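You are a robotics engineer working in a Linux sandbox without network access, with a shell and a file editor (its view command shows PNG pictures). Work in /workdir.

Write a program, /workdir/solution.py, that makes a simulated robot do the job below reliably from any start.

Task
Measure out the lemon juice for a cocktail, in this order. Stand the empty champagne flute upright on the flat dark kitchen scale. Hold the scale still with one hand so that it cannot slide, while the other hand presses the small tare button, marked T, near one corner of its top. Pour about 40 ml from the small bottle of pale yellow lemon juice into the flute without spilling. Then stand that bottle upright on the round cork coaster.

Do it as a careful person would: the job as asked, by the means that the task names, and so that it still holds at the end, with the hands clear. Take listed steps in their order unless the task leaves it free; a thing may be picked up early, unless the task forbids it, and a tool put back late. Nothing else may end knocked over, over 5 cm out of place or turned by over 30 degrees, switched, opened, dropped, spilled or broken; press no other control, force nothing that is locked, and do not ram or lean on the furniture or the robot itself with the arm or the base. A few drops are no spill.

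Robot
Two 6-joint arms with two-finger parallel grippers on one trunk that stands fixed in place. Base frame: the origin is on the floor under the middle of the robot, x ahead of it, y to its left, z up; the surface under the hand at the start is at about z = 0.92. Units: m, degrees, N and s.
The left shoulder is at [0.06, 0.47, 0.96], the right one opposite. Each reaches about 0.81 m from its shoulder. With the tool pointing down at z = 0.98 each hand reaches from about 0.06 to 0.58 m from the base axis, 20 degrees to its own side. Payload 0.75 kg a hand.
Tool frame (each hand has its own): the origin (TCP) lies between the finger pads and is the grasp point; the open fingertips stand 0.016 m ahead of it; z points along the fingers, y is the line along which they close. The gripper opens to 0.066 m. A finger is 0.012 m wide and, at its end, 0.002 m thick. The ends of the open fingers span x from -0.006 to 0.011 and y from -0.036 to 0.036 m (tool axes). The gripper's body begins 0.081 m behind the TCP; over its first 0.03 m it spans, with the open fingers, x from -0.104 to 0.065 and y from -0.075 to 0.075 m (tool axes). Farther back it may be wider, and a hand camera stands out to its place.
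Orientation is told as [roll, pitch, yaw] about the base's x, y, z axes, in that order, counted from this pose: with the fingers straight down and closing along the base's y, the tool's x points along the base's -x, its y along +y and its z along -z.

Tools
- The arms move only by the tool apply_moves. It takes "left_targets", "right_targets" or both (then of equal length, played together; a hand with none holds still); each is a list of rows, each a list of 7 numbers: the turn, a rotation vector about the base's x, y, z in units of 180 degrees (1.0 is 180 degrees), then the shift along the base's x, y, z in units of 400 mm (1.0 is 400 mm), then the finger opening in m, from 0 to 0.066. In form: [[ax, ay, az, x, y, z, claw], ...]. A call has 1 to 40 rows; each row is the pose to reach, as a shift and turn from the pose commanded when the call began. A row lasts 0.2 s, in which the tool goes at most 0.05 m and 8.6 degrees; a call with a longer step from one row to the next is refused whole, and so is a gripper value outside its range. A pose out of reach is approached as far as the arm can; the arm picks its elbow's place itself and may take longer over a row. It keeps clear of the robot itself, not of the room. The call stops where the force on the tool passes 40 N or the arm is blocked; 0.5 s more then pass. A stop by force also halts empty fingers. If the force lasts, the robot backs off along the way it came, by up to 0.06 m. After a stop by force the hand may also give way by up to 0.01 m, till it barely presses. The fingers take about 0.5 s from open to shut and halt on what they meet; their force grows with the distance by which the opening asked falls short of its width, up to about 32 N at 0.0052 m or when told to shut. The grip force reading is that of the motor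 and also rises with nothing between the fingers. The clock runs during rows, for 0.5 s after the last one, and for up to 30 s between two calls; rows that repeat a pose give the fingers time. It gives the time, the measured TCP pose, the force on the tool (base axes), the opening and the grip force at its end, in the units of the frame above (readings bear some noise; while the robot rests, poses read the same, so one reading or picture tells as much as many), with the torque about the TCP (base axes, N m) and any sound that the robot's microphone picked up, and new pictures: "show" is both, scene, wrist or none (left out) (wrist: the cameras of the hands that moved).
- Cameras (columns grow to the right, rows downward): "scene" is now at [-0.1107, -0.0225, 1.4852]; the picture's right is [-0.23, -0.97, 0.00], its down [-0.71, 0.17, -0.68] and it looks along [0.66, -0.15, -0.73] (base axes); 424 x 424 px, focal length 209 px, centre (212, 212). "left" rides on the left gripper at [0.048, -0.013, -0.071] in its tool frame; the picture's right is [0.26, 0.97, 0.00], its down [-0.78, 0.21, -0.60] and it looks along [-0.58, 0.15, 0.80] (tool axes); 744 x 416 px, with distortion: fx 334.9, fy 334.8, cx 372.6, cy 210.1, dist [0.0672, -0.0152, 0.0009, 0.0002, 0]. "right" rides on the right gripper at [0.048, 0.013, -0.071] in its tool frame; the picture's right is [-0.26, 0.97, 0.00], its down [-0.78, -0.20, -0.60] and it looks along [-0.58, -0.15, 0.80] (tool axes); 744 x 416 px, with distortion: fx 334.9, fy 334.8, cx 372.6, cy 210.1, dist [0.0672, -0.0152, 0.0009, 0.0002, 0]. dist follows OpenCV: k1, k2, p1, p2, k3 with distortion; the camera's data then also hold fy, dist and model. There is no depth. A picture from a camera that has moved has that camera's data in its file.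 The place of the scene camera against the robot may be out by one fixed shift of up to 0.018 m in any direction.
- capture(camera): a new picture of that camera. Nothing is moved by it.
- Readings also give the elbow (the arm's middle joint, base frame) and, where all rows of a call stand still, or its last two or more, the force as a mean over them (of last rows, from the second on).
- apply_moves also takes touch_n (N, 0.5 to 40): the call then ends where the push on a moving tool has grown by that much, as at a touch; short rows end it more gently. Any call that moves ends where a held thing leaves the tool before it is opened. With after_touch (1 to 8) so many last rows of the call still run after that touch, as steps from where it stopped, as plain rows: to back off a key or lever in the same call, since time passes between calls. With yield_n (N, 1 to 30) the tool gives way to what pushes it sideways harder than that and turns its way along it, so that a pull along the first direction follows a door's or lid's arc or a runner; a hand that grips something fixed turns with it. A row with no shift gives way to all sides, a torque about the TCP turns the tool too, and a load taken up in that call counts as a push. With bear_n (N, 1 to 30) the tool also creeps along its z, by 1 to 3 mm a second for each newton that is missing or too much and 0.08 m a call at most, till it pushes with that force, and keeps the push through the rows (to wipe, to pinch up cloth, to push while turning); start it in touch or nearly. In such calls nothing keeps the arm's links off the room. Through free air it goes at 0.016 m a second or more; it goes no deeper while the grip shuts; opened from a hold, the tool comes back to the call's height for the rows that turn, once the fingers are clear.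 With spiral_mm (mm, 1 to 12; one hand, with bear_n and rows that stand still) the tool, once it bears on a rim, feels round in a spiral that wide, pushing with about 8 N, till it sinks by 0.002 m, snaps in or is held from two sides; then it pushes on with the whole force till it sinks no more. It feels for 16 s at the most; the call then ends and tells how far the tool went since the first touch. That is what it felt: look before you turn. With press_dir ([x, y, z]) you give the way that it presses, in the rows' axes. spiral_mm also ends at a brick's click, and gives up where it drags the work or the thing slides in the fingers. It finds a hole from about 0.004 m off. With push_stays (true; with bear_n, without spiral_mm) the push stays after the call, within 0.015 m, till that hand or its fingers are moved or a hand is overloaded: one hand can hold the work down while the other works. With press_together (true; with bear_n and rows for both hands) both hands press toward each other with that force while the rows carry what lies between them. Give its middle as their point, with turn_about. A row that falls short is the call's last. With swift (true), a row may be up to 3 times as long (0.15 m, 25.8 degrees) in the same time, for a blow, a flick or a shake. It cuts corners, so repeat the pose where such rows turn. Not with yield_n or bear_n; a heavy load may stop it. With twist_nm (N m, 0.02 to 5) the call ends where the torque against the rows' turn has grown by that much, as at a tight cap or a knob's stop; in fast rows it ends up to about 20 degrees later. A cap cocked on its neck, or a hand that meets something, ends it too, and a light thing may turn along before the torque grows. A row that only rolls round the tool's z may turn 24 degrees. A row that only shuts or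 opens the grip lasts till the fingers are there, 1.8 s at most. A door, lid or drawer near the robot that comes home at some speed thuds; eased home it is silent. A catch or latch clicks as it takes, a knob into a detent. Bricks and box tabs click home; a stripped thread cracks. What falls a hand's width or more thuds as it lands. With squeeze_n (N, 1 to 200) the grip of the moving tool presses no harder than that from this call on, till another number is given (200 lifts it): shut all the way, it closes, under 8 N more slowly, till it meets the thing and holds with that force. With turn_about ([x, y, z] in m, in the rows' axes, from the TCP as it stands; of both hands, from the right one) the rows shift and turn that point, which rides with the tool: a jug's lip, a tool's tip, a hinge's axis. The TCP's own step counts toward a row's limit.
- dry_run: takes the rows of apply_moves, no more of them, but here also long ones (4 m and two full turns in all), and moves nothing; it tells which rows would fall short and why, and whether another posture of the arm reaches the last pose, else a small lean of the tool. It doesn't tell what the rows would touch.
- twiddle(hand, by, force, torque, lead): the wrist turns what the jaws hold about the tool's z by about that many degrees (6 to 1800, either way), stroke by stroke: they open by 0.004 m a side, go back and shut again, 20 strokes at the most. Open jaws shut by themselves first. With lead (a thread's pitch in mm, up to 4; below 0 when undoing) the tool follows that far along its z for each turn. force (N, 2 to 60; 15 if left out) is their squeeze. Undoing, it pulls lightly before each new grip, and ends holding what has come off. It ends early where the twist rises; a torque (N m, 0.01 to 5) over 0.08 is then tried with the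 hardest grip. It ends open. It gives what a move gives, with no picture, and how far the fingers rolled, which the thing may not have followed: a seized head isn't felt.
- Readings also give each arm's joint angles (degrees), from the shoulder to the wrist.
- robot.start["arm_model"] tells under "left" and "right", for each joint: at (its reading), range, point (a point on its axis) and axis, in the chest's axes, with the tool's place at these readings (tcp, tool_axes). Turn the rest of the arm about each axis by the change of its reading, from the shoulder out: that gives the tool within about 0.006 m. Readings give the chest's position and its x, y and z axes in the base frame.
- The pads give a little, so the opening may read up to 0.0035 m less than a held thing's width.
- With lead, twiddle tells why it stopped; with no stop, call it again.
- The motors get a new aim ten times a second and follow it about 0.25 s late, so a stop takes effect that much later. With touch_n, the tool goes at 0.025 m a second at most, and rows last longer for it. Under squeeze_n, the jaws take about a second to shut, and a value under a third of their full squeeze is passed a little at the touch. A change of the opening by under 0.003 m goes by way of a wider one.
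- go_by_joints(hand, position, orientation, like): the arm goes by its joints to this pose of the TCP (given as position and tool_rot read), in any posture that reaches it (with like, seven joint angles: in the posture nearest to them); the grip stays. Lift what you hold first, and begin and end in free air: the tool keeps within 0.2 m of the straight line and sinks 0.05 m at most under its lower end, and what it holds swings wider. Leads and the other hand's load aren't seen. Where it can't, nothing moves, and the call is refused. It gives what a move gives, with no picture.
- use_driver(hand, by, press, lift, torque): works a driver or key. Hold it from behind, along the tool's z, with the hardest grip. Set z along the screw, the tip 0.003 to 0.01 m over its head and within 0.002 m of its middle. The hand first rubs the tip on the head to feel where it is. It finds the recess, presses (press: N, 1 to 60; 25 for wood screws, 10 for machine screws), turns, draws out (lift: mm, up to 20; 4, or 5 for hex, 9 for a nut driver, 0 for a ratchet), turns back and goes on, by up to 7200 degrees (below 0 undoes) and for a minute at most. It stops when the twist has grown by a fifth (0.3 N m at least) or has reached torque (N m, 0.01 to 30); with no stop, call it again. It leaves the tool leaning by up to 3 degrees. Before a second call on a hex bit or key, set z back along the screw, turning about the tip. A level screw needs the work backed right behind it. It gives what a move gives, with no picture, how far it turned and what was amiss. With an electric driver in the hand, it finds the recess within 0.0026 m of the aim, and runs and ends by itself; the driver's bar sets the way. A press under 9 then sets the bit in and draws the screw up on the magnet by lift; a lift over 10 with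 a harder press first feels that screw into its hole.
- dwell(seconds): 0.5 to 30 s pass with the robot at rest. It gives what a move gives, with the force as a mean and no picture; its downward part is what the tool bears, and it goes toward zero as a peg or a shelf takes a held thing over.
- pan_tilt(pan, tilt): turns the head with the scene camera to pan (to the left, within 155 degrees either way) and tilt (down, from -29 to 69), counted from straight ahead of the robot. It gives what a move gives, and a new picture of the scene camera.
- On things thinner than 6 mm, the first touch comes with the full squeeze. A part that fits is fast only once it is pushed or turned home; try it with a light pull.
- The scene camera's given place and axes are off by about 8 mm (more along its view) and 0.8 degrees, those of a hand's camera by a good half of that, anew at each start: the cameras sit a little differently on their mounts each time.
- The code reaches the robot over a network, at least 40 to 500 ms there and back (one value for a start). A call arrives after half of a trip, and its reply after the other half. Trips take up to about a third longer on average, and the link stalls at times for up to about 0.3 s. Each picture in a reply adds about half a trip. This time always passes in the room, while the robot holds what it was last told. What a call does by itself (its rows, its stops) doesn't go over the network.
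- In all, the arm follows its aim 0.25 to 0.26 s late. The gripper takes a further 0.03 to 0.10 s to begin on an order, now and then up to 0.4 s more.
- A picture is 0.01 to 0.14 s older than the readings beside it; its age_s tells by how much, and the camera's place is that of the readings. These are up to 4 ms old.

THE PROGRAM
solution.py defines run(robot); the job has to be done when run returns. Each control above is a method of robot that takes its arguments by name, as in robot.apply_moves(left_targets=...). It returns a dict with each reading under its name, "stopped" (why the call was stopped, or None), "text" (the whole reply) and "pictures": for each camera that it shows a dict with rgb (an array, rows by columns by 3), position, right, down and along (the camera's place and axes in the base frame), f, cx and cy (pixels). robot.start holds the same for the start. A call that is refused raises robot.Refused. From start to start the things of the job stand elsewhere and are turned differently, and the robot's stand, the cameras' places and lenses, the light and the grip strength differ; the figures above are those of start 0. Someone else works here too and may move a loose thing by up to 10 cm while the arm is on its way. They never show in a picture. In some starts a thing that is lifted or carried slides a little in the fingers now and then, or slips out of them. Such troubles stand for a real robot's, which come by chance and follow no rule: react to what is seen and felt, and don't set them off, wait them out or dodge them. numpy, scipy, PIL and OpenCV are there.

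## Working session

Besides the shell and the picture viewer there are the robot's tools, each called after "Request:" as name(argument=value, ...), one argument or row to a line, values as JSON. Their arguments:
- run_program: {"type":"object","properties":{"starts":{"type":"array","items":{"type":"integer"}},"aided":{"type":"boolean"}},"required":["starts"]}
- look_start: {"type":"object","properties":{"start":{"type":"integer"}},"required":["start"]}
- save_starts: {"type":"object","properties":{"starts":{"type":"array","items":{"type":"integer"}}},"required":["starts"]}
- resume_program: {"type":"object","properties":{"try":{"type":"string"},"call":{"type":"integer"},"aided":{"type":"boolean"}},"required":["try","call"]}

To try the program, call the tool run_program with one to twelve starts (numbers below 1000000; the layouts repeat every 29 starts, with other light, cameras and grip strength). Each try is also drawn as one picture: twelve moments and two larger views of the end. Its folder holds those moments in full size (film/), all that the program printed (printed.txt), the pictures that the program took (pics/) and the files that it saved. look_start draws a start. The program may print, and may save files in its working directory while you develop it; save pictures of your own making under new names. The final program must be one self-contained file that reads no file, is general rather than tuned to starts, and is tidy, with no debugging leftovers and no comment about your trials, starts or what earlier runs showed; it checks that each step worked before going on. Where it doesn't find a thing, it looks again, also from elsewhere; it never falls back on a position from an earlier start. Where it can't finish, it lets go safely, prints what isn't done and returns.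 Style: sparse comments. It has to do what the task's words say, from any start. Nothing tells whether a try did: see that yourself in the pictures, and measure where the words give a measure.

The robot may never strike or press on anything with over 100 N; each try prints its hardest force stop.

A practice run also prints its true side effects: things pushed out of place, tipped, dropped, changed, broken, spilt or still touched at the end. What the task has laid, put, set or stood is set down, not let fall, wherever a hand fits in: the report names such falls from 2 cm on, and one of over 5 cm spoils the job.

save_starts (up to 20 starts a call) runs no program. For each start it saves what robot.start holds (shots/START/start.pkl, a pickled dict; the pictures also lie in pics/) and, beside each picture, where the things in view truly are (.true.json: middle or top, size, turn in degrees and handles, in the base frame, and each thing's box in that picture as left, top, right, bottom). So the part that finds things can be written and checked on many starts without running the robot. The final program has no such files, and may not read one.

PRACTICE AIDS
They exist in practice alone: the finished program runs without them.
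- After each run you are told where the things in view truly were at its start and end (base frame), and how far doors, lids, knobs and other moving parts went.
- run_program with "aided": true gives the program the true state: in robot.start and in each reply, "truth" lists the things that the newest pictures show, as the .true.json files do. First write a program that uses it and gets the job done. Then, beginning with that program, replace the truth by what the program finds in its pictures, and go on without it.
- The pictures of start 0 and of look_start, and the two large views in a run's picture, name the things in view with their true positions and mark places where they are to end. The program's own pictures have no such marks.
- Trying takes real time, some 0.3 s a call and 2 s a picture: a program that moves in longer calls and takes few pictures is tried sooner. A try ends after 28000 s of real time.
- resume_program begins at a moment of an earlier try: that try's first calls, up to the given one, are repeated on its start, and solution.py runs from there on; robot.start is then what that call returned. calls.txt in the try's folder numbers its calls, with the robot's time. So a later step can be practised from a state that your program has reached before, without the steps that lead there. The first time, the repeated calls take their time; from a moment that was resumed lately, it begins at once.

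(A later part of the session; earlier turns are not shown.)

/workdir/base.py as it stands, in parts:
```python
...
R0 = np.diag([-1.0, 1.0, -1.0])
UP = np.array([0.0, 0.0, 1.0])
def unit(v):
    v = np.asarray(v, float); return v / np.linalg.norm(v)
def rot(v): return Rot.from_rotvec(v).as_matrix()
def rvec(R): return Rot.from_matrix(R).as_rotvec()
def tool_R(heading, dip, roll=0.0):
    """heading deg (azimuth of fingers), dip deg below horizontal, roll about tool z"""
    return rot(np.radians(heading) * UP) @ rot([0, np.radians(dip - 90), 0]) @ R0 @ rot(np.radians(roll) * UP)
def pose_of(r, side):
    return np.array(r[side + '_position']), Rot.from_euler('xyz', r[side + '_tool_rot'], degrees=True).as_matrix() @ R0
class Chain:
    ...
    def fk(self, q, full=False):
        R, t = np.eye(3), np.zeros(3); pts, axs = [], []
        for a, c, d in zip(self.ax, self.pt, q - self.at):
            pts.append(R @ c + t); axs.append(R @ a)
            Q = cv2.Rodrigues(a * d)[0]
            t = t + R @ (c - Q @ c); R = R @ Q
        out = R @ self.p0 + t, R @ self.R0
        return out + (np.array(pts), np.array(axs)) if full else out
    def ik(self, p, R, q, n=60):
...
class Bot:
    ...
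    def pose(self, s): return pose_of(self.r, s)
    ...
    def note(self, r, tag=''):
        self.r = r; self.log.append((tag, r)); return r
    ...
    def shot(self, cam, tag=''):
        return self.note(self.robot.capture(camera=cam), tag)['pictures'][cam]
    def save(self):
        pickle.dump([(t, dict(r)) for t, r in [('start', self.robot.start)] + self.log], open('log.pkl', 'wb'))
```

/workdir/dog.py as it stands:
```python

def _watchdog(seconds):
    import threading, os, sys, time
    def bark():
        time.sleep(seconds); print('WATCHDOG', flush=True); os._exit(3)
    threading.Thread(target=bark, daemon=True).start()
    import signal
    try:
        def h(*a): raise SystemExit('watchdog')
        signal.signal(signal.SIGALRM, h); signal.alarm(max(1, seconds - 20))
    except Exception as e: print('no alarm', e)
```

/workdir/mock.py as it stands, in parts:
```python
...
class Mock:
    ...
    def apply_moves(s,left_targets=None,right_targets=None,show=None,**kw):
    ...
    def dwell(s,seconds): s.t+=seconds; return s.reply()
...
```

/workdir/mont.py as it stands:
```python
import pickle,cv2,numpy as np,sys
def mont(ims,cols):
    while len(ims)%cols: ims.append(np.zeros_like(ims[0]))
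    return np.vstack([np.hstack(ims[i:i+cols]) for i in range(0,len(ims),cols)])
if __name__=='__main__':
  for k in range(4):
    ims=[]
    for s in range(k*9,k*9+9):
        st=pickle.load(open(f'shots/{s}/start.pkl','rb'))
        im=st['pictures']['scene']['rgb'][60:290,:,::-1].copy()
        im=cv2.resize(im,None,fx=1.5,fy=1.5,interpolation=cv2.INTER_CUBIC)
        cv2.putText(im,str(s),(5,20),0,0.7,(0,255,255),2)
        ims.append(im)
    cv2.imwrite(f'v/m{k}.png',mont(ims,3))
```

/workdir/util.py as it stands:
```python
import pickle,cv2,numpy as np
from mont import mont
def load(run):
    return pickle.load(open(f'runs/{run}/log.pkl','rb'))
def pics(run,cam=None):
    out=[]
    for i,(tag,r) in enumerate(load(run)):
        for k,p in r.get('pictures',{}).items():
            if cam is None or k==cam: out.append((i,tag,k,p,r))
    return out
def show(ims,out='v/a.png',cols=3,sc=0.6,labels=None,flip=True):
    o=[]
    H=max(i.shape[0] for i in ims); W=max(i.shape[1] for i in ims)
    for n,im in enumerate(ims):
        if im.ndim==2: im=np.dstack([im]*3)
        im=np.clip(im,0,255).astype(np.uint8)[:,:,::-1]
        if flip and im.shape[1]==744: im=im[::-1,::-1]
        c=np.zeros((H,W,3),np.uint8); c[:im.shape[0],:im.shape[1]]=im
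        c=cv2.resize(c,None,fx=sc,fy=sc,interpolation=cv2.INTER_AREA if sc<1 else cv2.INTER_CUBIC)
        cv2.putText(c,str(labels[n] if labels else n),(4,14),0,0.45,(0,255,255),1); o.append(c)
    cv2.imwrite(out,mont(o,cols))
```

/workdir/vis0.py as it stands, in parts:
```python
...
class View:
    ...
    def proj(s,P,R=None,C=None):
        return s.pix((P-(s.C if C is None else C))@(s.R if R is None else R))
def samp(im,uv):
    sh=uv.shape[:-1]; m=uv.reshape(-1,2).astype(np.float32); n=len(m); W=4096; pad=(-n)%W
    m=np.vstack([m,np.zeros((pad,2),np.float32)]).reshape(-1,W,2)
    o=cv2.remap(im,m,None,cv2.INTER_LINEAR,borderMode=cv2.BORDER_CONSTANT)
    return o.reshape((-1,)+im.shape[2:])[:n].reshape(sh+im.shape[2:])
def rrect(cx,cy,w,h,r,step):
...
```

View /workdir/v/a.png

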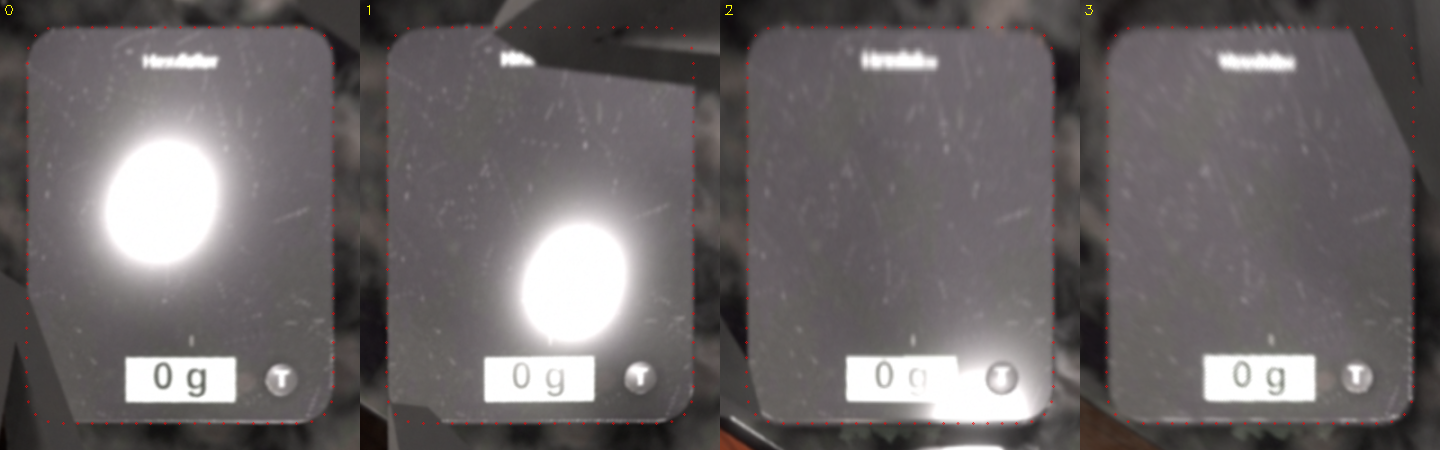

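```bash
cd /workdir; cat > vis1.py <<'E'
from vis0 import *
from scipy.optimize import least_squares
TOP=0.938
def scale_edges(step):
    parts=[rrect(0,0,.169,.219,.018,step),rrect(0,-.0855,.061,.0248,.001,step/2)]
    P=np.vstack([p for p,_ in parts]); T=np.vstack([t for _,t in parts])
    sign=np.r_[np.zeros(len(parts[0][0])),-np.ones(len(parts[1][0]))]
    return np.c_[P,0*sign],np.c_[T,0*sign],sign
def scale_template(yaw,res):
    n=int(.145/res); t=np.zeros((2*n+1,2*n+1,4),np.float32); Q=rot(yaw*UP)
    P,T,sg=scale_edges(res)
    lp,lt=rrect(0,.0915,.044,.010,.002,res); P=np.vstack([P,np.c_[lp,0*lp[:,0]]]); T=np.vstack([T,np.c_[lt,0*lt[:,0]]]); sg=np.r_[sg,-np.ones(len(lp))]
    P=P@Q.T; N=np.cross(T@Q.T,UP); ij=np.round(P[:,:2]/res).astype(int)+n
    f=np.c_[.7*sg*N[:,0],.7*sg*N[:,1],(sg==0)*(N[:,0]**2-N[:,1]**2),(sg==0)*2*N[:,0]*N[:,1]]
    np.add.at(t,(ij[:,1],ij[:,0]),f)
    return cv2.GaussianBlur(t,(0,0),.8)/np.abs(f).sum()
def search_scale(v,centre,span,yaws,res=.003,mask=None,keep=4):
    xs=np.arange(-span[0]-.145,span[0]+.145,res)+centre[0]; ys=np.arange(-span[1]-.145,span[1]+.145,res)+centre[1]
    X,Y=np.meshgrid(xs,ys); uv=v.proj(np.dstack([X,Y,X*0+TOP]))
    l=cv2.GaussianBlur(samp(np.log(cv2.GaussianBlur(v.gray,(0,0),.6)+15),uv),(0,0),.7)
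    ok=cv2.erode(samp(np.ones_like(v.gray) if mask is None else mask.astype(np.float32),uv),np.ones((5,5)))>.99
    gx=cv2.Sobel(l,cv2.CV_32F,1,0)/8*ok; gy=cv2.Sobel(l,cv2.CV_32F,0,1)/8*ok; m=gx*gx+gy*gy
    F=np.dstack([gx/np.sqrt(m+.12**2),gy/np.sqrt(m+.12**2),(gx*gx-gy*gy)/(m+.04**2),2*gx*gy/(m+.04**2)]).astype(np.float32)
    out=[]; n=int(.145/res)
    for a in yaws:
        s=cv2.matchTemplate(F,scale_template(a,res),cv2.TM_CCORR); j,i=np.unravel_index(s.argmax(),s.shape)
        out.append((s[j,i],xs[i+n],ys[j+n],a))
    return sorted(out,reverse=True)[:keep]
def fit_scale(v,pose,mask=None,widths=(7,5,3,2,2)):
    P,T,sg=scale_edges(.004); Q=rot(pose[2]*UP); P=P@Q.T+[pose[0],pose[1],TOP]; T=T@Q.T
    R,C=v.R,v.C; x=np.zeros(6); o3=np.array([pose[0],pose[1],TOP])
    def cam(x): D=cv2.Rodrigues(x[:3])[0]; return D@v.R, D@(v.C-o3)+o3+x[3:]
    prior=1/np.array([.06,.06,.1,.03,.03,.015])
    for w in widths:
        R,C=cam(x); uv=v.proj(P,R,C); n=v.proj(P+1e-3*T,R,C)-uv; n/=np.linalg.norm(n,axis=1)[:,None]; n=np.c_[-n[:,1],n[:,0]]
        o=np.arange(-w,w+.1,.25); S=uv[:,None]+o[None,:,None]*n[:,None]
        gx,gy=samp(v.gx,S),samp(v.gy,S); g=gx*n[:,:1]+gy*n[:,1:]; tg=abs(gx*n[:,1:]-gy*n[:,:1])
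        g=np.where(sg[:,None]==0,abs(g),g*sg[:,None])-tg
        vis=samp(np.ones_like(v.gray) if mask is None else mask.astype(np.float32),S).min(1)>.99
        k=(g*np.exp(-.5*(o/w)**2)).argmax(1); st=g[np.arange(len(k)),k]; tgt=uv+o[k][:,None]*n; wt=np.clip(st/.06,0,1)*vis
        for it in range(4):
            r=((v.proj(P,*cam(x))-tgt)*n).sum(1)
            J=np.array([(((v.proj(P,*cam(x+1e-5*e))-tgt)*n).sum(1)-r)/1e-5 for e in np.eye(6)]).T
            W=wt/(1+(r/(w/4))**2)
            H=J.T@(W[:,None]*J); x=x-np.linalg.solve(H+np.diag(prior**2),J.T@(W*r)+prior**2*x)
    good=wt*(abs(r)<1)
    return good[sg==0].mean(),good[sg!=0].mean(),*cam(x),H
E
cat > t4.py <<'E'
from vis1 import *; from util import *
import sys
res={}
for run,tr in (('005_start4',(.466,.031,-73)),('005_start12',(.501,.05,-90)),('005_start7',(.459,.066,-57))):
  L=[]
  for i,tag,k,p,r in pics(run):
    if k=='scene' or i==0 or r[k+'_width']<.06: continue
    v=View(p); y0=np.radians(tr[2])
    c=search_scale(v,tr,(.06,.06),y0+np.radians(np.arange(-9,9.1,1.5)),keep=2)
    fs=[(fit_scale(v,a[1:]),a) for a in c]; f,a=max(fs,key=lambda z:z[0][0]+z[0][1])
    D=rot((y0-a[3])*UP); R=D@f[2]; C=D@(f[3]-[a[1],a[2],0])+[tr[0],tr[1],0]
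    p0,R0_=pose_of(r,k); dR=R@v.R.T; tcp=C+dR@(p0-v.C)
    L.append(dict(i=i,side=k,q=np.radians(r[k+'_joint angles'])[[0,1,3,4,5,6]],R=R,C=C,vR=v.R,vC=v.C,s=f[:2],H=f[4],p0=p0,R0=R0_))
    if run=='005_start4': print(i,k,'%.2f %.2f %.2f'%(a[0],f[0],f[1]),np.degrees(L[-1]['q']).round(),'w',np.degrees(rvec(dR)).round(1),'tool',np.degrees(R0_.T@rvec(dR)).round(1),'tcp',((tcp-p0)*1000).round())
  res[run]=L
pickle.dump(res,open('cal.pkl','wb'))
E
time timeout 500 python3 t4.py
```

```text
Traceback (most recent call last):
  File "/workdir/t4.py", line 9, in <module>
    c=search_scale(v,tr,(.06,.06),y0+np.radians(np.arange(-9,9.1,1.5)),keep=2)
  File "/workdir/vis1.py", line 26, in search_scale
    s=cv2.matchTemplate(F,scale_template(a,res),cv2.TM_CCORR); j,i=np.unravel_index(s.argmax(),s.shape)
cv2.error: OpenCV(4.12.0) /io/opencv/modules/imgproc/src/templmatch.cpp:1168: error: (-215:Assertion failed) (depth == CV_8U || depth == CV_32F) && type == _templ.type() && _img.dims() <= 2 in function 'matchTemplate'


real	0m1.407s
user	0m1.177s
sys	0m0.250s
```

```bash
cd /workdir; sed -i 's#/np.abs(f).sum()#/float(np.abs(f).sum())#' vis1.py; time timeout 500 python3 t4.py
```

```text
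1 right 0.34 0.67 0.86 [ 36.  33.  26.   2. 112. -72.] w [-4.7 -0.6  0.8] tool [-1.   4.5 -1.3] tcp [-5.  4. 11.]
2 right 0.34 0.95 1.00 [ 47.  22.  39.   3. 118. -19.] w [-1.6  0.8  1. ] tool [-0.2  1.8 -1. ] tcp [  5.  -2. -12.]
3 right 0.31 0.64 0.95 [ 43.   5.  72.   0.  89. -48.] w [-3.5 -2.1 -0.5] tool [ 2.   3.6 -0.5] tcp [-10.   4.  -3.]
4 right 0.34 0.96 1.00 [ 53.  18.  42.  -1. 118. -10.] w [-1.7  0.9  1. ] tool [-0.   1.8 -1. ] tcp [  7.  -3. -12.]
5 right 0.33 0.91 1.00 [54. 19. 53.  0. 99. -1.] w [-1.8  0.9  1.3] tool [ 0.1  2.  -1.3] tcp [  9.  -4. -10.]
6 right 0.31 0.61 0.91 [ 43.  12.  62.   0.  97. -46.] w [-3.5 -2.4 -0.5] tool [ 2.5  3.5 -0.1] tcp [-11.   4.  -2.]
7 right 0.35 0.91 1.00 [ 61.  23.  44.  -4. 106.  13.] w [-1.7  0.8  0.9] tool [ 0.5  1.7 -1. ] tcp [ 10.  -6. -10.]
8 right 0.33 0.93 1.00 [55.  1. 83. 14. 74. 36.] w [-1.8  0.1  1.8] tool [ 1.4  1.4 -1.6] tcp [  9.  -2. -13.]
9 right 0.33 0.87 1.00 [ 26.  11.  61.  13.  92. -84.] w [-2.1  0.5  1.7] tool [-1.7  1.3 -1.7] tcp [ -3.   9. -10.]
10 right 0.33 0.93 1.00 [61.  1. 78.  5. 84. 34.] w [-2.   0.2  1.4] tool [ 1.5  1.4 -1.4] tcp [ 11.  -4. -11.]
14 right 0.32 0.61 0.89 [ 37.  40.  13.   6. 123. -53.] w [-4.9 -2.3  0.2] tool [ 2.   5.  -0.4] tcp [-14.   3.   9.]
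15 right 0.34 0.94 0.98 [ 63.  23.  48.   2. 104.  35.] w [-1.8  0.4  1. ] tool [ 1.3  1.2 -1. ] tcp [ 10.  -7. -10.]
16 right 0.32 0.92 1.00 [45.  0. 80. 15. 88.  0.] w [-1.6  0.4  1.9] tool [ 0.4  1.9 -1.6] tcp [  8.   2. -14.]
17 right 0.45 0.94 1.00 [ 29.  -4. 103.  71.  46.  69.] w [-0.9 -0.9  3.3] tool [ 2.7  0.7 -2.2] tcp [ -0.  12. -10.]
18 right 0.33 0.80 1.00 [ 51.  14.  53.  -2.  62. 169.] w [-3.4 -0.   0.6] tool [-0.4 -2.7 -2.2] tcp [  4.   2. -16.]
19 right 0.29 0.49 0.92 [ 39.  13.  76.  37.  44. 122.] w [-1.2 -7.4  2.5] tool [-2.2  1.1 -7.5] tcp [-24.   3.  -9.]
20 right 0.39 0.94 1.00 [ 71. -30. 133.  68. -24.  85.] w [-1.5 -0.1  2.9] tool [ 2.9  0.5 -1.2] tcp [ 8. 14. -9.]
21 right 0.34 0.83 1.00 [ 52.   4.  72.   3.  46. 150.] w [-3.1 -0.1  0.6] tool [ 0.7 -2.4 -1.9] tcp [  7.   2. -16.]
22 right 0.28 0.87 1.00 [ 47.  39.  23.  18.  78. 141.] w [-3.6 -0.5  1.5] tool [ 0.8 -3.2 -2.1] tcp [  0.   1. -17.]
25 left 0.39 0.82 1.00 [ 53.  34.  27.  -0. 119.  12.] w [-1.  -0.1 -6. ] tool [ 0.8 -0.8  6. ] tcp [2. 8. 4.]
26 left 0.41 0.85 1.00 [ 49.  22.  47.  -0. 111.  -7.] w [-0.2  0.  -5.9] tool [ 0.1 -0.2  5.9] tcp [2. 2. 4.]
27 left 0.35 0.87 0.99 [ 72.  25.  42. -13.  95.  88.] w [ 1.2 -0.9 -5.8] tool [0.4 0.5 6. ] tcp [-3.  8.  3.]
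28 left 0.31 0.80 1.00 [46. -7. 91. 14. 78. 10.] w [-0.3 -2.5 -5.1] tool [ 0.2 -0.6  5.6] tcp [ 2.  4. -1.]
29 left 0.46 0.85 1.00 [ 57.  10.  57.   3. 105.  31.] w [-0.3 -1.2 -6. ] tool [ 0.3 -0.5  6.1] tcp [ 1.  6. -1.]
30 left 0.41 0.78 1.00 [ 32.   4.  72.   5.  95. -55.] w [ 0.2 -0.6 -5.9] tool [ 0.3 -0.3  5.9] tcp [6. 0. 6.]
31 left 0.39 0.82 0.97 [ 46.  22.  40.   0. 117. -26.] w [-0.1  0.6 -6.1] tool [0.6 0.1 6.1] tcp [6. 1. 6.]
32 left 0.43 0.74 1.00 [ 60.  22.  49.  -3. 106.  26.] w [-0.6  0.3 -6.3] tool [ 1.  -0.3  6.2] tcp [3. 8. 3.]
33 left 0.38 0.80 1.00 [ 29.  33.  30.   8. 111. -87.] w [-0.2 -1.4 -6.3] tool [-0.5 -0.2  6.4] tcp [ 4. -1.  6.]
34 left 0.43 0.81 1.00 [ 53.  23.  45.   1. 112.   6.] w [-0.9 -0.4 -5.8] tool [ 0.4 -0.8  5.8] tcp [2. 5. 1.]
38 left 0.35 0.85 1.00 [ 34.  -4.  82.   8.  94. -28.] w [-0.2 -0.9 -5.7] tool [ 0.3 -0.2  5.8] tcp [4. 2. 6.]
39 left 0.46 0.81 1.00 [ 51.  20.  48.  -1. 113.  -0.] w [-0.3 -0.2 -5.7] tool [ 0.1 -0.5  5.7] tcp [2. 2. 2.]
40 left 0.48 0.80 1.00 [ 61.  -5.  86. -12.  90.   5.] w [ 1.1 -0.6 -5.8] tool [ 0.  -0.6  5.9] tcp [ 3.  1. -2.]
41 left 0.45 0.74 0.88 [ 30.  22.  52.  26.  68. 163.] w [ 1.6 -3.8 -4.4] tool [-0.2  0.1  6.1] tcp [-5.  0.  7.]
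42 left 0.33 0.76 0.35 [ 33.   9.  83.  28.  44. 156.] w [ 2.1 -3.1 -3.9] tool [-0.6 -0.3  5.3] tcp [-1.  2.  6.]
43 left 0.45 0.96 1.00 [ 35.  -7.  82.  -7.  63. -97.] w [ 3.5 -1.6 -4.3] tool [ 0.1 -0.2  5.8] tcp [-1. -3.  7.]
44 left 0.44 0.99 1.00 [  35.  -10.   83.   -9.   63. -126.] w [ 3.8 -1.2 -4.2] tool [ 0.2 -0.4  5.8] tcp [-1. -5.  7.]
45 left 0.38 0.80 1.00 [ 22. -25. 118.  65.  32.  80.] w [ 3.4 -4.5 -1.4] tool [ 0.2 -0.1  5.8] tcp [-5.  2.  0.]
46 left 0.40 0.93 0.99 [ 21. -28. 126.  79.  24. 111.] w [ 4.2 -3.9 -0.8] tool [ 0.4 -0.2  5.8] tcp [-4. -0.  4.]
47 left 0.45 0.70 0.97 [ 35.  18.  63.  22.  60. 163.] w [ 3.  -2.6 -4.7] tool [-0.3 -1.6  5.9] tcp [ 1. -4.  9.]
48 left 0.46 0.72 0.70 [ 26.  18.  63.  41.  62. 140.] w [ 1.  -4.6 -3.5] tool [-0.3  0.5  5.8] tcp [-4.  3.  5.]
real	0m28.263s
user	0m28.038s
sys	0m0.315s
```

```bash
cd /workdir; cat > t5.py <<'E'
from vis1 import *; from util import *
res=pickle.load(open('cal.pkl','rb')); np.set_printoptions(suppress=True,linewidth=200)
for run,L in res.items():
  st=load(run)[0][1]
  for side in('right','left'):
    c=Chain(st,side); V=[l for l in L if l['side']==side and l['s'][0]>.7 and l['s'][1]>.96]
    def grav(q):
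        p,R,pts,axs=c.fk(q,True)
        ms=[(1,.8,(pts[1]+pts[2])/2),(2,.7,(pts[2]+pts[4])/2),(4,.8,p-.12*R[:,2])]
        return np.array([sum(m*9.8*np.cross(x-pts[j],-UP)@axs[j] for k,m,x in ms if k>=j or (k==4 and j==3)) for j in range(6)])
    G=[grav(l['q']) for l in V]
    def f(x,pr=True):
        o=[]
        for l,g in zip(V,G):
            pn,Rn=c.fk(l['q']); Rm=Rn.T@l['vR']; cm=Rn.T@(l['vC']-pn)
            p,R=c.fk(l['q']+x[:6]+x[15:21]*g); Rc=R@rot(x[6:9])@Rm; C=p+R@(cm+x[9:12])
            tr=np.array([.47,.05,.938]); D=rot(x[14]*UP); Ro=D@l['R']; Co=D@(l['C']-tr)+tr+[x[12],x[13],0]
            dR=Ro@Rc.T
            o.append(np.r_[np.degrees(rvec(dR))/.3,(Co+dR@(p-C)-p)/.0015,(Co+dR@(tr-C)-tr)/.001])
        return np.r_[np.ravel(o),x/sig] if pr else np.array(o)*([.3]*3+[1.5]*3+[1]*3)
    for comp in (1e-6,.01):
        sig=np.array([.03,.03,.03,.03,.03,.08]+[.007]*3+[.004]*3+[.0005,.0005,.006]+[comp]*6)
        x=least_squares(f,np.zeros(21),loss='soft_l1',x_scale=sig).x
        r=f(x,False)
        print(run,side,len(V),'dq',np.degrees(x[:6]).round(1),'cam',np.degrees(x[6:9]).round(1),(x[9:12]*1000).round(1),'k',np.degrees(x[16:20]).round(2),'\n      rms',np.sqrt((r**2).mean(0)).round(1))
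E
time timeout 500 python3 t5.py
```

```text
005_start4 right 14 dq [-0.2  0.  -0.5 -0.7  2.6 -1.1] cam [-0.2 -0.2  0. ] [-6.7 -3.2 13.3] k [-0.  0.  0.  0.] 
      rms [0.4 0.3 0.1 1.1 1.6 1.1 0.6 0.7 1.4]
005_start4 right 14 dq [-0.2  0.8 -1.1 -0.7  2.7 -1.1] cam [-0.2 -0.2  0. ] [-7.  -3.2 13.4] k [-0.09  0.05  0.02 -0.15] 
      rms [0.4 0.3 0.1 1.1 2.  1.  0.5 0.8 0.9]
005_start4 left 18 dq [-0.2 -0.  -0.   0.4 -0.  -6.1] cam [ 0.  -0.2  0. ] [ 1.4  5.1 -3.1] k [-0. -0.  0. -0.] 
      rms [0.4 0.4 0.2 1.6 1.8 2.4 0.9 0.9 1.6]
005_start4 left 18 dq [-0.2  0.6  1.6  0.4 -0.  -6.2] cam [ 0.  -0.3  0. ] [ 1.5  5.3 -3.5] k [-0.1  -0.49  0.39  0.18] 
      rms [0.4 0.4 0.2 1.6 1.7 2.1 0.9 0.8 1.3]
005_start12 right 13 dq [ 1.  -0.7  0.9 -1.  -2.4  0.5] cam [-0.1  0.5 -0. ] [0.2 1.  5.1] k [ 0. -0.  0.  0.] 
      rms [0.4 0.2 0.2 1.3 1.7 1.6 1.3 1.4 1.1]
005_start12 right 13 dq [ 1.  -0.5  5.  -1.  -3.   0.6] cam [-0.1  0.5 -0. ] [0.4 1.1 4.4] k [-0.11 -1.    0.37  1.24] 
      rms [0.3 0.2 0.2 1.2 1.7 1.3 1.2 1.3 0.7]
005_start12 left 17 dq [ 0.7 -0.4  0.6 -1.  -2.4 -1.8] cam [-0.2 -0.1  0. ] [-2.   1.6 -1. ] k [ 0. -0.  0. -0.] 
      rms [0.2 0.2 0.2 1.3 1.1 1.  0.6 0.8 0.8]
005_start12 left 17 dq [ 0.8 -0.5  1.9 -1.  -2.4 -1.8] cam [-0.2 -0.1  0. ] [-2.1  1.4 -0.8] k [-0.02 -0.32  0.63  0.36] 
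      rms [0.2 0.2 0.2 1.2 1.1 0.9 0.6 0.6 0.7]
005_start7 right 9 dq [ 0.   0.  -0.4 -0.6  1.2  0.7] cam [ 0.4 -0.2 -0. ] [0.3 0.6 0.8] k [ 0. -0.  0. -0.] 
      rms [0.4 0.3 0.2 1.5 1.2 1.8 0.8 1.  1.2]
005_start7 right 9 dq [-0.1  0.4  0.7 -0.5  1.2  0.5] cam [ 0.6 -0.1 -0. ] [0.1 0.2 0.7] k [-0.06 -0.29  0.21 -0.07] 
      rms [0.4 0.3 0.2 1.5 1.1 1.8 0.7 0.8 1.2]
005_start7 left 17 dq [-0.3  0.3 -0.5 -0.   1.5  1.6] cam [-0.6 -0.2  0. ] [ 6.4 -4.1 -2.9] k [-0. -0.  0. -0.] 
      rms [0.5 0.5 0.2 2.3 2.9 4.2 1.  3.8 2.3]
005_start7 left 17 dq [-0.4  1.1 -0.3 -0.   1.7  1.6] cam [-0.6 -0.3  0. ] [ 6.4 -4.  -3.4] k [-0.11 -0.12 -0.28 -0.54] 
      rms [0.4 0.5 0.2 2.3 3.  4.1 0.8 3.9 2.2]
real	0m30.984s
user	0m30.995s
sys	0m0.172s
```

```bash
cd /workdir; cat > ex3.py <<'E'
CAM = {'left': (np.array([0.048,-0.013,-0.071]), unit([-0.58,0.15,0.80])), 'right': (np.array([0.048,0.013,-0.071]), unit([-0.58,-0.15,0.80]))}
def view(s, P, d, R):
    c, a = CAM[s]; return np.array(P) - R @ (c + d * a), R
def run(robot):
    _watchdog(600)
    b = Bot(robot); qc = {s: b.chain[s].at.copy() for s in b.chain}
    T = {x['name']: x for x in robot.start['truth']}
    sc = np.array(T['kitchen scale']['centre']); bo = np.array(T['lemon juice bottle']['centre']); fl = np.array(T['champagne flute']['centre'])
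    def go(s, q1, tag, hold=1, slow=1, **kw):
        c = b.chain[s]; q0 = qc[s]; p0, Ra = last = c.fk(q0); path = []
        for k in range(1, 201):
            p, R = c.fk(q0 + (q1 - q0) * k / 200)
            if k == 200 or np.linalg.norm(p - last[0]) > 0.03 / slow or np.linalg.norm(rvec(R @ last[1].T)) > np.radians(6.5) / slow:
                path.append((p, R)); last = p, R
        rows = [[*(rvec(R @ Ra.T) / np.pi), *((p - p0) / 0.4), b.grip[s]] for p, R in path + [last] * hold]
        r = robot.apply_moves(**{s + '_targets': rows}, **kw); qc[s] = q1.copy(); b.note(r, (tag, s, q1.copy()))
        if r['stopped']: print(tag, r['stopped'])
    def to(s, p, R, tag, **kw):
        q, e = b.chain[s].ik(np.array(p), R, qc[s])
        if e > 1e-3: print('unreachable', tag, e)
        go(s, q, tag, **kw)
    rng = np.random.default_rng(2)
    for w in (0.05, 0.035, 0.02, 0.0, 0.066):
        b.grip['right'] = b.grip['left'] = w
        for s in ('right', 'left'): go(s, qc[s], 'finger', hold=3, show='wrist')
    for p, R in (([0.42, -0.25, 1.15], tool_R(30, 55)), ([0.50, -0.1, 1.14], tool_R(50, 20))):
        to('right', p, R, 'big'); base = qc['right'].copy()
        for k in range(25):
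            go('right', base + np.radians(rng.uniform(-1, 1, 6) * (2.5 if k % 2 else 1.0)), 'small', hold=k % 3)
            if k % 8 == 0: b.note(robot.dwell(seconds=1.0), ('dwell', 'right', qc['right'].copy()))
    to('right', [0.46, -0.02, 1.2], tool_R(40, 10), 'big')
    g = b.pose('right')[0] - 0.08 * b.pose('right')[1][:, 2]
    to('left', *view('left', g, 0.33, tool_R(-52, 35)), 'grip', show='both')
    to('right', [0.46, -0.02, 1.2], tool_R(40, 10, -90), 'big'); b.shot('left', ('grip', 'left', None))
    to('right', [0.46, -0.02, 1.2], tool_R(40, 10, 0), 'big')
    go('right', b.chain['right'].at, 'big')
    for h, dp, d in ((-45, 75, 0.36), (-25, 60, 0.27), (-45, 50, 0.22)):
        to('left', *view('left', fl, d, tool_R(h, dp)), 'flute', show='wrist')
    to('left', [0.33, 0.3, 1.16], tool_R(-30, 60), 'big'); go('left', b.chain['left'].at, 'big')
    for h, dp, d in ((40, 85, 0.25), (50, 60, 0.19), (45, 45, 0.15)):
        to('right', *view('right', bo + [0, 0, 0.01], d, tool_R(h, dp)), 'bottle', show='wrist')
    b.save()
E
cat base.py dog.py ex3.py > solution.py; time timeout 100 python3 mock.py 3
```

```text
mock done 111.6 84 19
real	0m7.319s
user	0m7.205s
sys	0m0.136s
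```

Request:
run_program(
  starts=[3,8],
  aided=true,
)

```text
start 3: the program ran to its end; ended at 137 s after 84 calls; force stops 0; side effects: none; picture: runs/006_start3/film.png
truly, at the start (base frame, m): champagne flute middle [0.583, 0.271, 0.991], turned 88.0 degrees; kitchen scale pan top [0.546, 0.005, 0.938], turned -105.0 degrees; kitchen scale middle [0.529, 0.01, 0.929], turned -105.0 degrees; lemon juice bottle middle [0.496, -0.315, 0.979], turned -142.0 degrees; coaster middle [0.674, -0.214, 0.923], turned 123.0 degrees; gin stopper middle [0.615, 0.445, 0.932], turned -90.0 degrees; dial middle [0.635, 0.6, 0.968], turned to 0.0 degrees (shut 0.0, open 355.0); kitchen timer middle [0.635, 0.6, 0.937], turned -90.0 degrees; bar spoon middle [0.595, -0.66, 0.924], turned -88.0 degrees
truly, at the end (base frame, m): champagne flute middle [0.583, 0.271, 0.991], turned 88.0 degrees; kitchen scale pan top [0.546, 0.005, 0.938], turned -105.0 degrees; kitchen scale middle [0.529, 0.01, 0.929], turned -105.0 degrees; kitchen scale tare button middle [0.431, -0.02, 0.939], slid to -0.0 (shut 0.0, open 0.002); lemon juice bottle middle [0.496, -0.315, 0.979], turned -142.0 degrees; coaster middle [0.674, -0.214, 0.923], turned 123.0 degrees; ice tongs middle [0.762, -0.48, 0.935], turned -2.0 degrees; gin stopper middle [0.615, 0.445, 0.932], turned -90.0 degrees; dial middle [0.635, 0.6, 0.968], turned to 0.0 degrees (shut 0.0, open 355.0); kitchen timer middle [0.635, 0.6, 0.937], turned -90.0 degrees
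truly, parts that move: dial turns from 0 (shut) to 355 (open) degrees: 0 at the start, 0 to 0 on the way, 0 at the end; kitchen scale tare button slides from 0 (shut) to 2 (open) mm: -0 at the start, -0 to -0 on the way, -0 at the end

start 8: the program ran to its end; ended at 130 s after 84 calls; force stops 0; side effects: none; picture: runs/006_start8/film.png
truly, at the start (base frame, m): champagne flute middle [0.573, 0.254, 0.991], turned 68.0 degrees; kitchen scale pan top [0.444, 0.046, 0.938], turned -66.0 degrees; kitchen scale middle [0.428, 0.039, 0.929], turned -66.0 degrees; lemon juice bottle middle [0.351, -0.231, 0.979], turned 75.0 degrees; coaster middle [0.735, -0.184, 0.923], turned -133.0 degrees; gin stopper middle [0.565, 0.495, 0.932], turned -90.0 degrees; bar spoon middle [0.545, -0.61, 0.924], turned -88.0 degrees; dial middle [0.585, 0.65, 0.968], turned to 0.0 degrees (shut 0.0, open 355.0); kitchen timer middle [0.585, 0.65, 0.937], turned -90.0 degrees
truly, at the end (base frame, m): champagne flute middle [0.573, 0.254, 0.991], turned 68.0 degrees; kitchen scale pan top [0.444, 0.046, 0.938], turned -66.0 degrees; kitchen scale middle [0.428, 0.039, 0.929], turned -66.0 degrees; lemon juice bottle middle [0.351, -0.231, 0.979], turned 75.0 degrees; coaster middle [0.735, -0.184, 0.923], turned -133.0 degrees; gin stopper middle [0.565, 0.495, 0.932], turned -90.0 degrees; dial middle [0.585, 0.65, 0.968], turned to 0.0 degrees (shut 0.0, open 355.0); kitchen timer middle [0.585, 0.65, 0.937], turned -90.0 degrees; ice tongs middle [0.712, -0.43, 0.935], turned -2.0 degrees; bar spoon middle [0.545, -0.61, 0.924], turned -88.0 degrees
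truly, parts that move: dial turns from 0 (shut) to 355 (open) degrees: 0 at the start, 0 to 0 on the way, 0 at the end; kitchen scale tare button slides from 0 (shut) to 2 (open) mm: -0 at the start, -0 to -0 on the way, -0 at the end
```

```bash
cd /workdir; cat > t6.py <<'E'
from vis1 import *; from util import *
np.set_printoptions(suppress=True,linewidth=220)
for run in ('006_start3',):
  L=load(run); c=Chain(L[0][1],'right'); last=None
  for tag,r in L[11:50]:
    if tag[1]!='right' or tag[2] is None: continue
    q=np.radians(r['right_joint angles'])[[0,1,3,4,5,6]]; p,R,pts,axs=c.fk(q,True); J=np.vstack([np.cross(axs,p-pts).T,axs.T])
    tau=J.T@np.r_[r['right_ft_force'],r['right_ft_torque']]
    print(tag[0][:3],'cmd-q',np.degrees(tag[2]-q).round(1),'dq',np.degrees(q-(q if last is None else last)).round(1),'tau',tau.round(2)); last=q
E
python3 t6.py
```

```text
big cmd-q [ 0.2  0.3 -0.9 -0.1 -0.   0.1] dq [0. 0. 0. 0. 0. 0.] tau [-0.37  1.33  5.23 -0.02  3.41  0.03]
sma cmd-q [-0.2 -0.1 -0.3 -0.3  0.3  0.1] dq [-0.1  0.   0.  -0.7 -0.1  0.4] tau [ 0.51 -1.36 -1.36  0.29 -0.33  0.02]
dwe cmd-q [-0.1 -0.1 -0.3 -0.2  0.3  0.1] dq [-0.1  0.   0.  -0.1  0.   0. ] tau [-0.15 -0.87 -1.07 -0.01 -0.31  0.01]
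sma cmd-q [-0.6 -1.4 -0.7  0.7  0.2 -0.9] dq [-0.6 -0.5 -1.3  0.8  0.2 -1.2] tau [ 0.56  3.83  3.25  0.17  0.56 -0.03]
sma cmd-q [ 0.2  0.4  0.1 -0.1  0.2  0.5] dq [0.6 0.7 0.2 0.2 0.6 0.8] tau [ 0.19 -1.28 -0.48 -0.09 -0.   -0.11]
sma cmd-q [-0.2 -1.5 -0.6  0.1  0.   0.1] dq [ 0.   0.   0.  -0.4  1.2  1.4] tau [ 0.45  3.12  1.51  0.28 -0.49  0.03]
sma cmd-q [-0.1  0.5 -0.   0.3 -0.  -0.4] dq [ 0.1  0.4  0.2  0.2 -2.7 -1.7] tau [ 0.48 -1.59 -0.91  0.23  0.1   0.02]
sma cmd-q [-0.1  0.6 -0.2  0.1  0.3 -0.1] dq [-1.1  1.   1.1  1.5  1.2  0. ] tau [ 0.36 -2.45 -2.68  0.07 -1.11 -0.05]
sma cmd-q [-0.  -1.  -0.7  0.1  0.3 -0.2] dq [ 1.4 -0.1  0.3 -1.9  0.   0.8] tau [-0.48 -0.16 -4.18 -0.26 -2.8  -0.03]
sma cmd-q [ 0.1 -1.  -0.5 -0.3  0.2 -0.2] dq [ 1.5 -0.2  0.1 -0.2 -0.5 -1.6] tau [-0.5  -0.76 -5.5  -0.15 -3.31  0.07]
sma cmd-q [-0.4 -1.4 -0.6  0.4 -0.1 -0. ] dq [-1.9 -0.5 -0.5  0.   1.   1.9] tau [ 0.79  3.33  2.75  0.27  0.3  -0.09]
dwe cmd-q [-0.3 -1.4 -0.5  0.4 -0.1 -0. ] dq [-0.1  0.  -0.1  0.   0.   0. ] tau [ 0.21  2.97  2.05  0.06 -0.06 -0.03]
sma cmd-q [-0.1  0.7 -0.4  0.3 -0.5 -0.2] dq [ 0.   1.2  0.   1.5 -0.9 -2. ] tau [ 0.24 -0.01  2.44  0.04  1.89  0.  ]
sma cmd-q [-0.2 -1.3 -0.7 -0.1  0.2 -0.1] dq [ 0.  -1.1  0.  -1.7 -1.2  2. ] tau [ 0.43  0.38 -3.77  0.27 -2.58  0.06]
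sma cmd-q [-0.3 -0.8 -0.9  0.3  0.9  0.1] dq [-1.3 -0.1  0.   1.   0.3  1.4] tau [ 0.24  0.98 -1.67 -0.05 -1.79 -0.09]
sma cmd-q [ 0.1 -0.4 -0.6  0.1  0.5 -0.7] dq [ 2.2  0.   0.  -0.4  1.3 -2. ] tau [-0.71  0.18 -0.47 -0.19 -0.64  0.07]
sma cmd-q [ 0.1 -0.2 -1.  -0.3  0.3  0.1] dq [ 0.4  0.  -2.2 -0.7  1.4  1.2] tau [-0.66  2.74  5.08 -0.13  2.26 -0.  ]
sma cmd-q [-0.4 -0.9 -0.3  0.5  0.2 -0.6] dq [-1.4  0.   0.6  0.9 -2.8 -1.6] tau [ 0.17 -1.15 -5.07 -0.08 -2.91 -0.03]
sma cmd-q [ 0.3 -0.7 -0.3 -0.4  0.4  0. ] dq [ 2.7 -0.1  0.1 -2.   0.  -0.4] tau [-0.04 -0.75 -4.12  0.01 -2.46  0.07]
sma cmd-q [-0.1 -1.3 -0.3  0.3  0.5  0.2] dq [-2.  -0.1  0.2  1.   0.3  0.1] tau [ 0.46 -0.26 -4.94 -0.01 -3.66 -0.07]
dwe cmd-q [-0.1 -1.3 -0.3  0.3  0.5  0.2] dq [0. 0. 0. 0. 0. 0.] tau [ 0.56 -0.29 -4.37  0.04 -3.24 -0.1 ]
sma cmd-q [-0.2 -1.4  0.2  0.4 -0.  -0.3] dq [ 0.6  0.   2.3  2.8 -1.5 -0.6] tau [ 0.03 -0.65 -5.12 -0.04 -3.08 -0.02]
sma cmd-q [-0.3  0.3 -1.2  0.   0.7 -0.2] dq [-0.3 -0.1 -1.6 -2.6  1.4  1.7] tau [-0.16  1.79  5.38  0.14  2.85  0.05]
sma cmd-q [ 0.1  0.6 -0.5  0.   0.5 -0. ] dq [ 1.5  1.   1.7 -1.6  2.6  0.1] tau [-0.33 -1.43 -0.84 -0.08 -0.18  0.  ]
sma cmd-q [ 0.  -1.4 -0.8 -0.2 -0.3  0.2] dq [-2.8 -0.3 -0.9  2.2 -1.6 -0.2] tau [ 0.45  3.03  2.58  0.16  0.81 -0.01]
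sma cmd-q [ 0.3 -0.6 -0.1 -0.   0.4  0. ] dq [ 2.2 -0.1  0.5 -0.4  1.7  0.1] tau [ 0.31 -0.41 -2.89  0.05 -2.08 -0.02]
sma cmd-q [-0.1 -1.4 -0.8 -0.  -0.1 -0.2] dq [-0.3 -0.3  0.   0.6 -1.4 -0.9] tau [ 0.78  3.38  2.68  0.29  0.67 -0.02]
sma cmd-q [-0.1 -1.3 -1.4 -0.   0.7 -0.1] dq [-0.7 -0.3 -2.2 -2.6  0.8  1.3] tau [0.22 4.14 3.75 0.33 0.69 0.06]
sma cmd-q [-0.3 -0.7 -0.5  0.4  0.5 -0.3] dq [-0.6  0.   1.1  2.7 -2.6  0.3] tau [ 0.68 -0.98 -4.2   0.2  -2.34  0.  ]
dwe cmd-q [-0.1 -0.7 -0.6  0.1  0.6 -0.1] dq [-0.2  0.   0.1  0.3 -0.1 -0.2] tau [ 0.45 -0.93 -3.67  0.1  -2.   -0.01]
big cmd-q [ 0.   0.1 -0.4 -1.5  0.1  1.7] dq [  3.8  15.5   1.3  50.7 -44.5 -57. ] tau [-0.67 -3.1  -3.13  0.17 -0.78 -0.08]
sma cmd-q [ 0.1 -0.4 -0.3 -1.   0.5  1. ] dq [ 0.8  0.   0.2 -0.7  0.  -0.1] tau [-0.5  -0.2  -0.16  0.05 -0.33  0.07]
dwe cmd-q [-0.  -0.4 -0.3 -0.3  0.3  0.6] dq [ 0.1  0.   0.  -0.7  0.2  0.4] tau [ 0.13 -0.87 -0.44  0.05 -0.22  0.  ]
sma cmd-q [-0.2  0.2 -0.4 -0.8  0.6  0.8] dq [-0.8  0.4  0.4  1.7  1.3 -0.7] tau [-0.33 -2.42 -1.86  0.25 -0.7   0.06]
sma cmd-q [-0.2 -0.5 -0.8 -1.1 -0.1  1.2] dq [-0.6  0.   0.   0.3 -0.8  1.4] tau [ 0.74  0.36  2.55 -0.16  1.25  0.04]
sma cmd-q [-0.  -1.4 -1.3 -1.4  0.4  1.4] dq [ 2.9  0.  -0.9 -1.  -2.   0. ] tau [ 0.9   1.99  2.92 -0.24  1.18 -0.03]
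sma cmd-q [-0.3 -0.9 -0.4 -2.2  0.8  2.1] dq [-1.2  0.   0.4  1.5  0.6 -0.6] tau [-0.03 -0.58 -2.88  0.18 -1.2  -0.09]
sma cmd-q [-0.  -0.  -1.1 -1.3  0.2  1.2] dq [ 0.   1.7 -1.3 -2.8 -1.5  1.7] tau [ 1.39 -1.37  2.45 -0.09  1.7   0.02]
sma cmd-q [-0.3 -2.2 -0.1 -1.3  1.   1.3] dq [ 0.  -0.7  1.5  2.   2.2 -2.2] tau [-0.84  1.93 -3.42  0.17 -1.99 -0.09]
```

```bash
cd /workdir; cat > t7.py <<'E'
from vis1 import *; from util import *
np.set_printoptions(suppress=True,linewidth=220)
for run in ('006_start3','006_start8'):
  L=load(run)
  for side in ('right','left'):
    last=np.radians(L[0][1][side+'_joint angles'])[[0,1,3,4,5,6]]; E=[];D=[];K=[]
    for tag,r in L[1:]:
        if tag[1]!=side or tag[2] is None: continue
        q=np.radians(r[side+'_joint angles'])[[0,1,3,4,5,6]]
        if abs(q[4])>.3: E.append(np.degrees(tag[2]-q)); D.append(np.degrees(q-last)); K.append(tag[0])
        last=q
    E=np.array(E);D=np.array(D)
    print(run,side,' | '.join('%.2f/%.2f'%(np.median(E[D[:,j]>.5,j]),np.median(E[D[:,j]<-.5,j])) for j in range(6)))
    for e,d,k in zip(E,D,K):
        if k not in('small','dwell','finger') and run[-1]=='8': print('   ',k,e.round(1),d.round())
P=pics('006_start3'); print([(n,p[1][0]) for n,p in enumerate(P)])
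show([P[i][3]['rgb'] for i in (13,15)],cols=2,sc=1,flip=True)
E
python3 t7.py
```

```text
006_start3 right 0.15/-0.19 | 0.43/-1.44 | -0.18/-0.98 | -0.08/-0.36 | 0.49/-0.04 | 0.28/0.06
006_start3 left -0.07/-0.21 | 0.52/-1.34 | 0.04/-0.78 | -0.03/-0.12 | 0.43/-0.16 | 0.21/-0.19
006_start8 right 0.02/-0.25 | 0.36/-1.32 | -0.27/-1.07 | -0.16/-0.52 | 0.62/0.11 | 0.11/-0.19
    big [-0.   0.3 -0.8  0.   0.1 -0.1] [ 32.  10.  -0.  -1. -45.   2.]
    big [ 0.   0.1 -0.4 -2.   0.5  2. ] [  4.  16.   2.  51. -45. -57.]
    big [-0.3 -0.8  0.2  0.3  0.3 -0.5] [-52. -28.   8.  59.  94. -61.]
    bottle [ 0.1 -0.7  0.  -0.  -0.3  0. ] [ 44.  -0.  10.   0. -15.   4.]
    bottle [-0.1 -0.2 -0.3 -0.  -0.2 -0.1] [-11. -14.  31.  11. -41. -26.]
    bottle [ 0.2  0.9 -0.2 -0.3 -0.1  0.4] [  3.   0.  12.   5. -29.   0.]
006_start8 left 0.17/-0.04 | 0.43/-0.99 | -0.09/-0.67 | -0.11/-0.18 | 0.35/-0.04 | 0.21/-0.15
    grip [ 0.  -1.3 -0.1  0.4  0.2 -0.1] [ 76.   1.   9. -26. -59.  31.]
    flute [-0.   0.5 -0.8 -0.1  0.4 -0.2] [-64.  10. -17.  34.  44. -63.]
    flute [ 0.2 -1.  -0.2 -0.2 -0.   0.2] [ 15.  -3.  27.  -9. -40.  34.]
    flute [ 0.2  0.4 -0.1 -0.3 -0.3  0.1] [-18.   7.   3.  34. -10. -56.]
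    big [ 0.4 -0.9 -0.7 -0.3  0.4  0.4] [ 24. -19. -12. -35.  30.  58.]
    big [-0.1  0.6 -0.3  0.1  0.1 -0.3] [-33.   4. -10.   1.  35.  -3.]
[(0, 's'), (1, 's'), (2, 's'), (3, 'finger'), (4, 'finger'), (5, 'finger'), (6, 'finger'), (7, 'finger'), (8, 'finger'), (9, 'finger'), (10, 'finger'), (11, 'finger'), (12, 'finger'), (13, 'grip'), (14, 'grip'), (15, 'grip'), (16, 'flute'), (17, 'flute'), (18, 'flute'), (19, 'bottle'), (20, 'bottle'), (21, 'bottle')]
```

View /workdir/v/a.png

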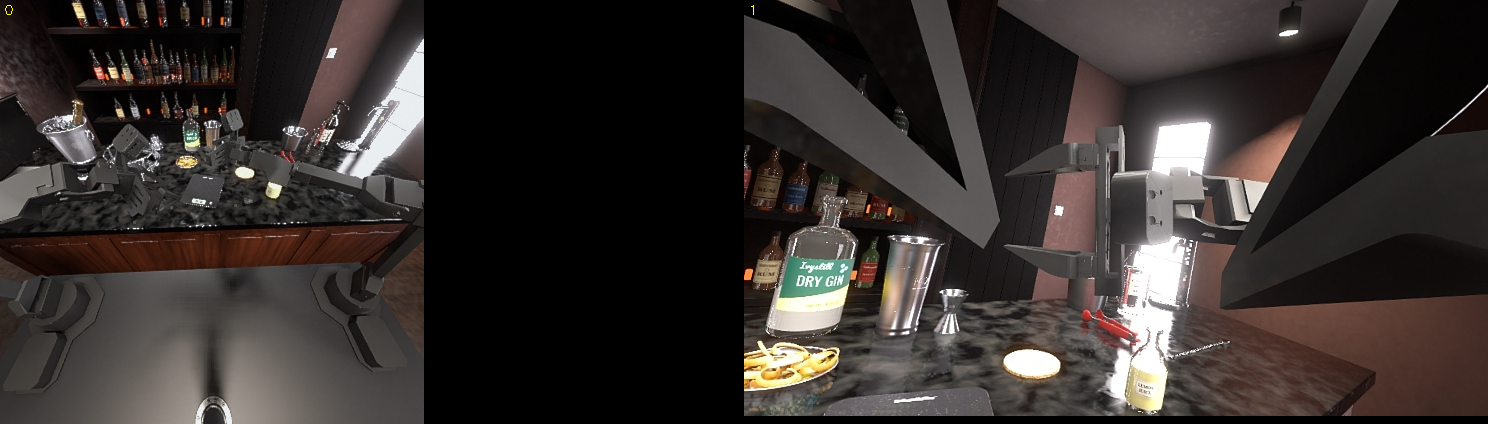

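```bash
cd /workdir; python3 -c "
from util import *
P=pics('006_start3'); Q=pics('006_start8')
show([P[14][3]['rgb'],P[16][3]['rgb'],Q[18][3]['rgb'],Q[21][3]['rgb']],cols=2,sc=1)"
```

```text
(no output)
```

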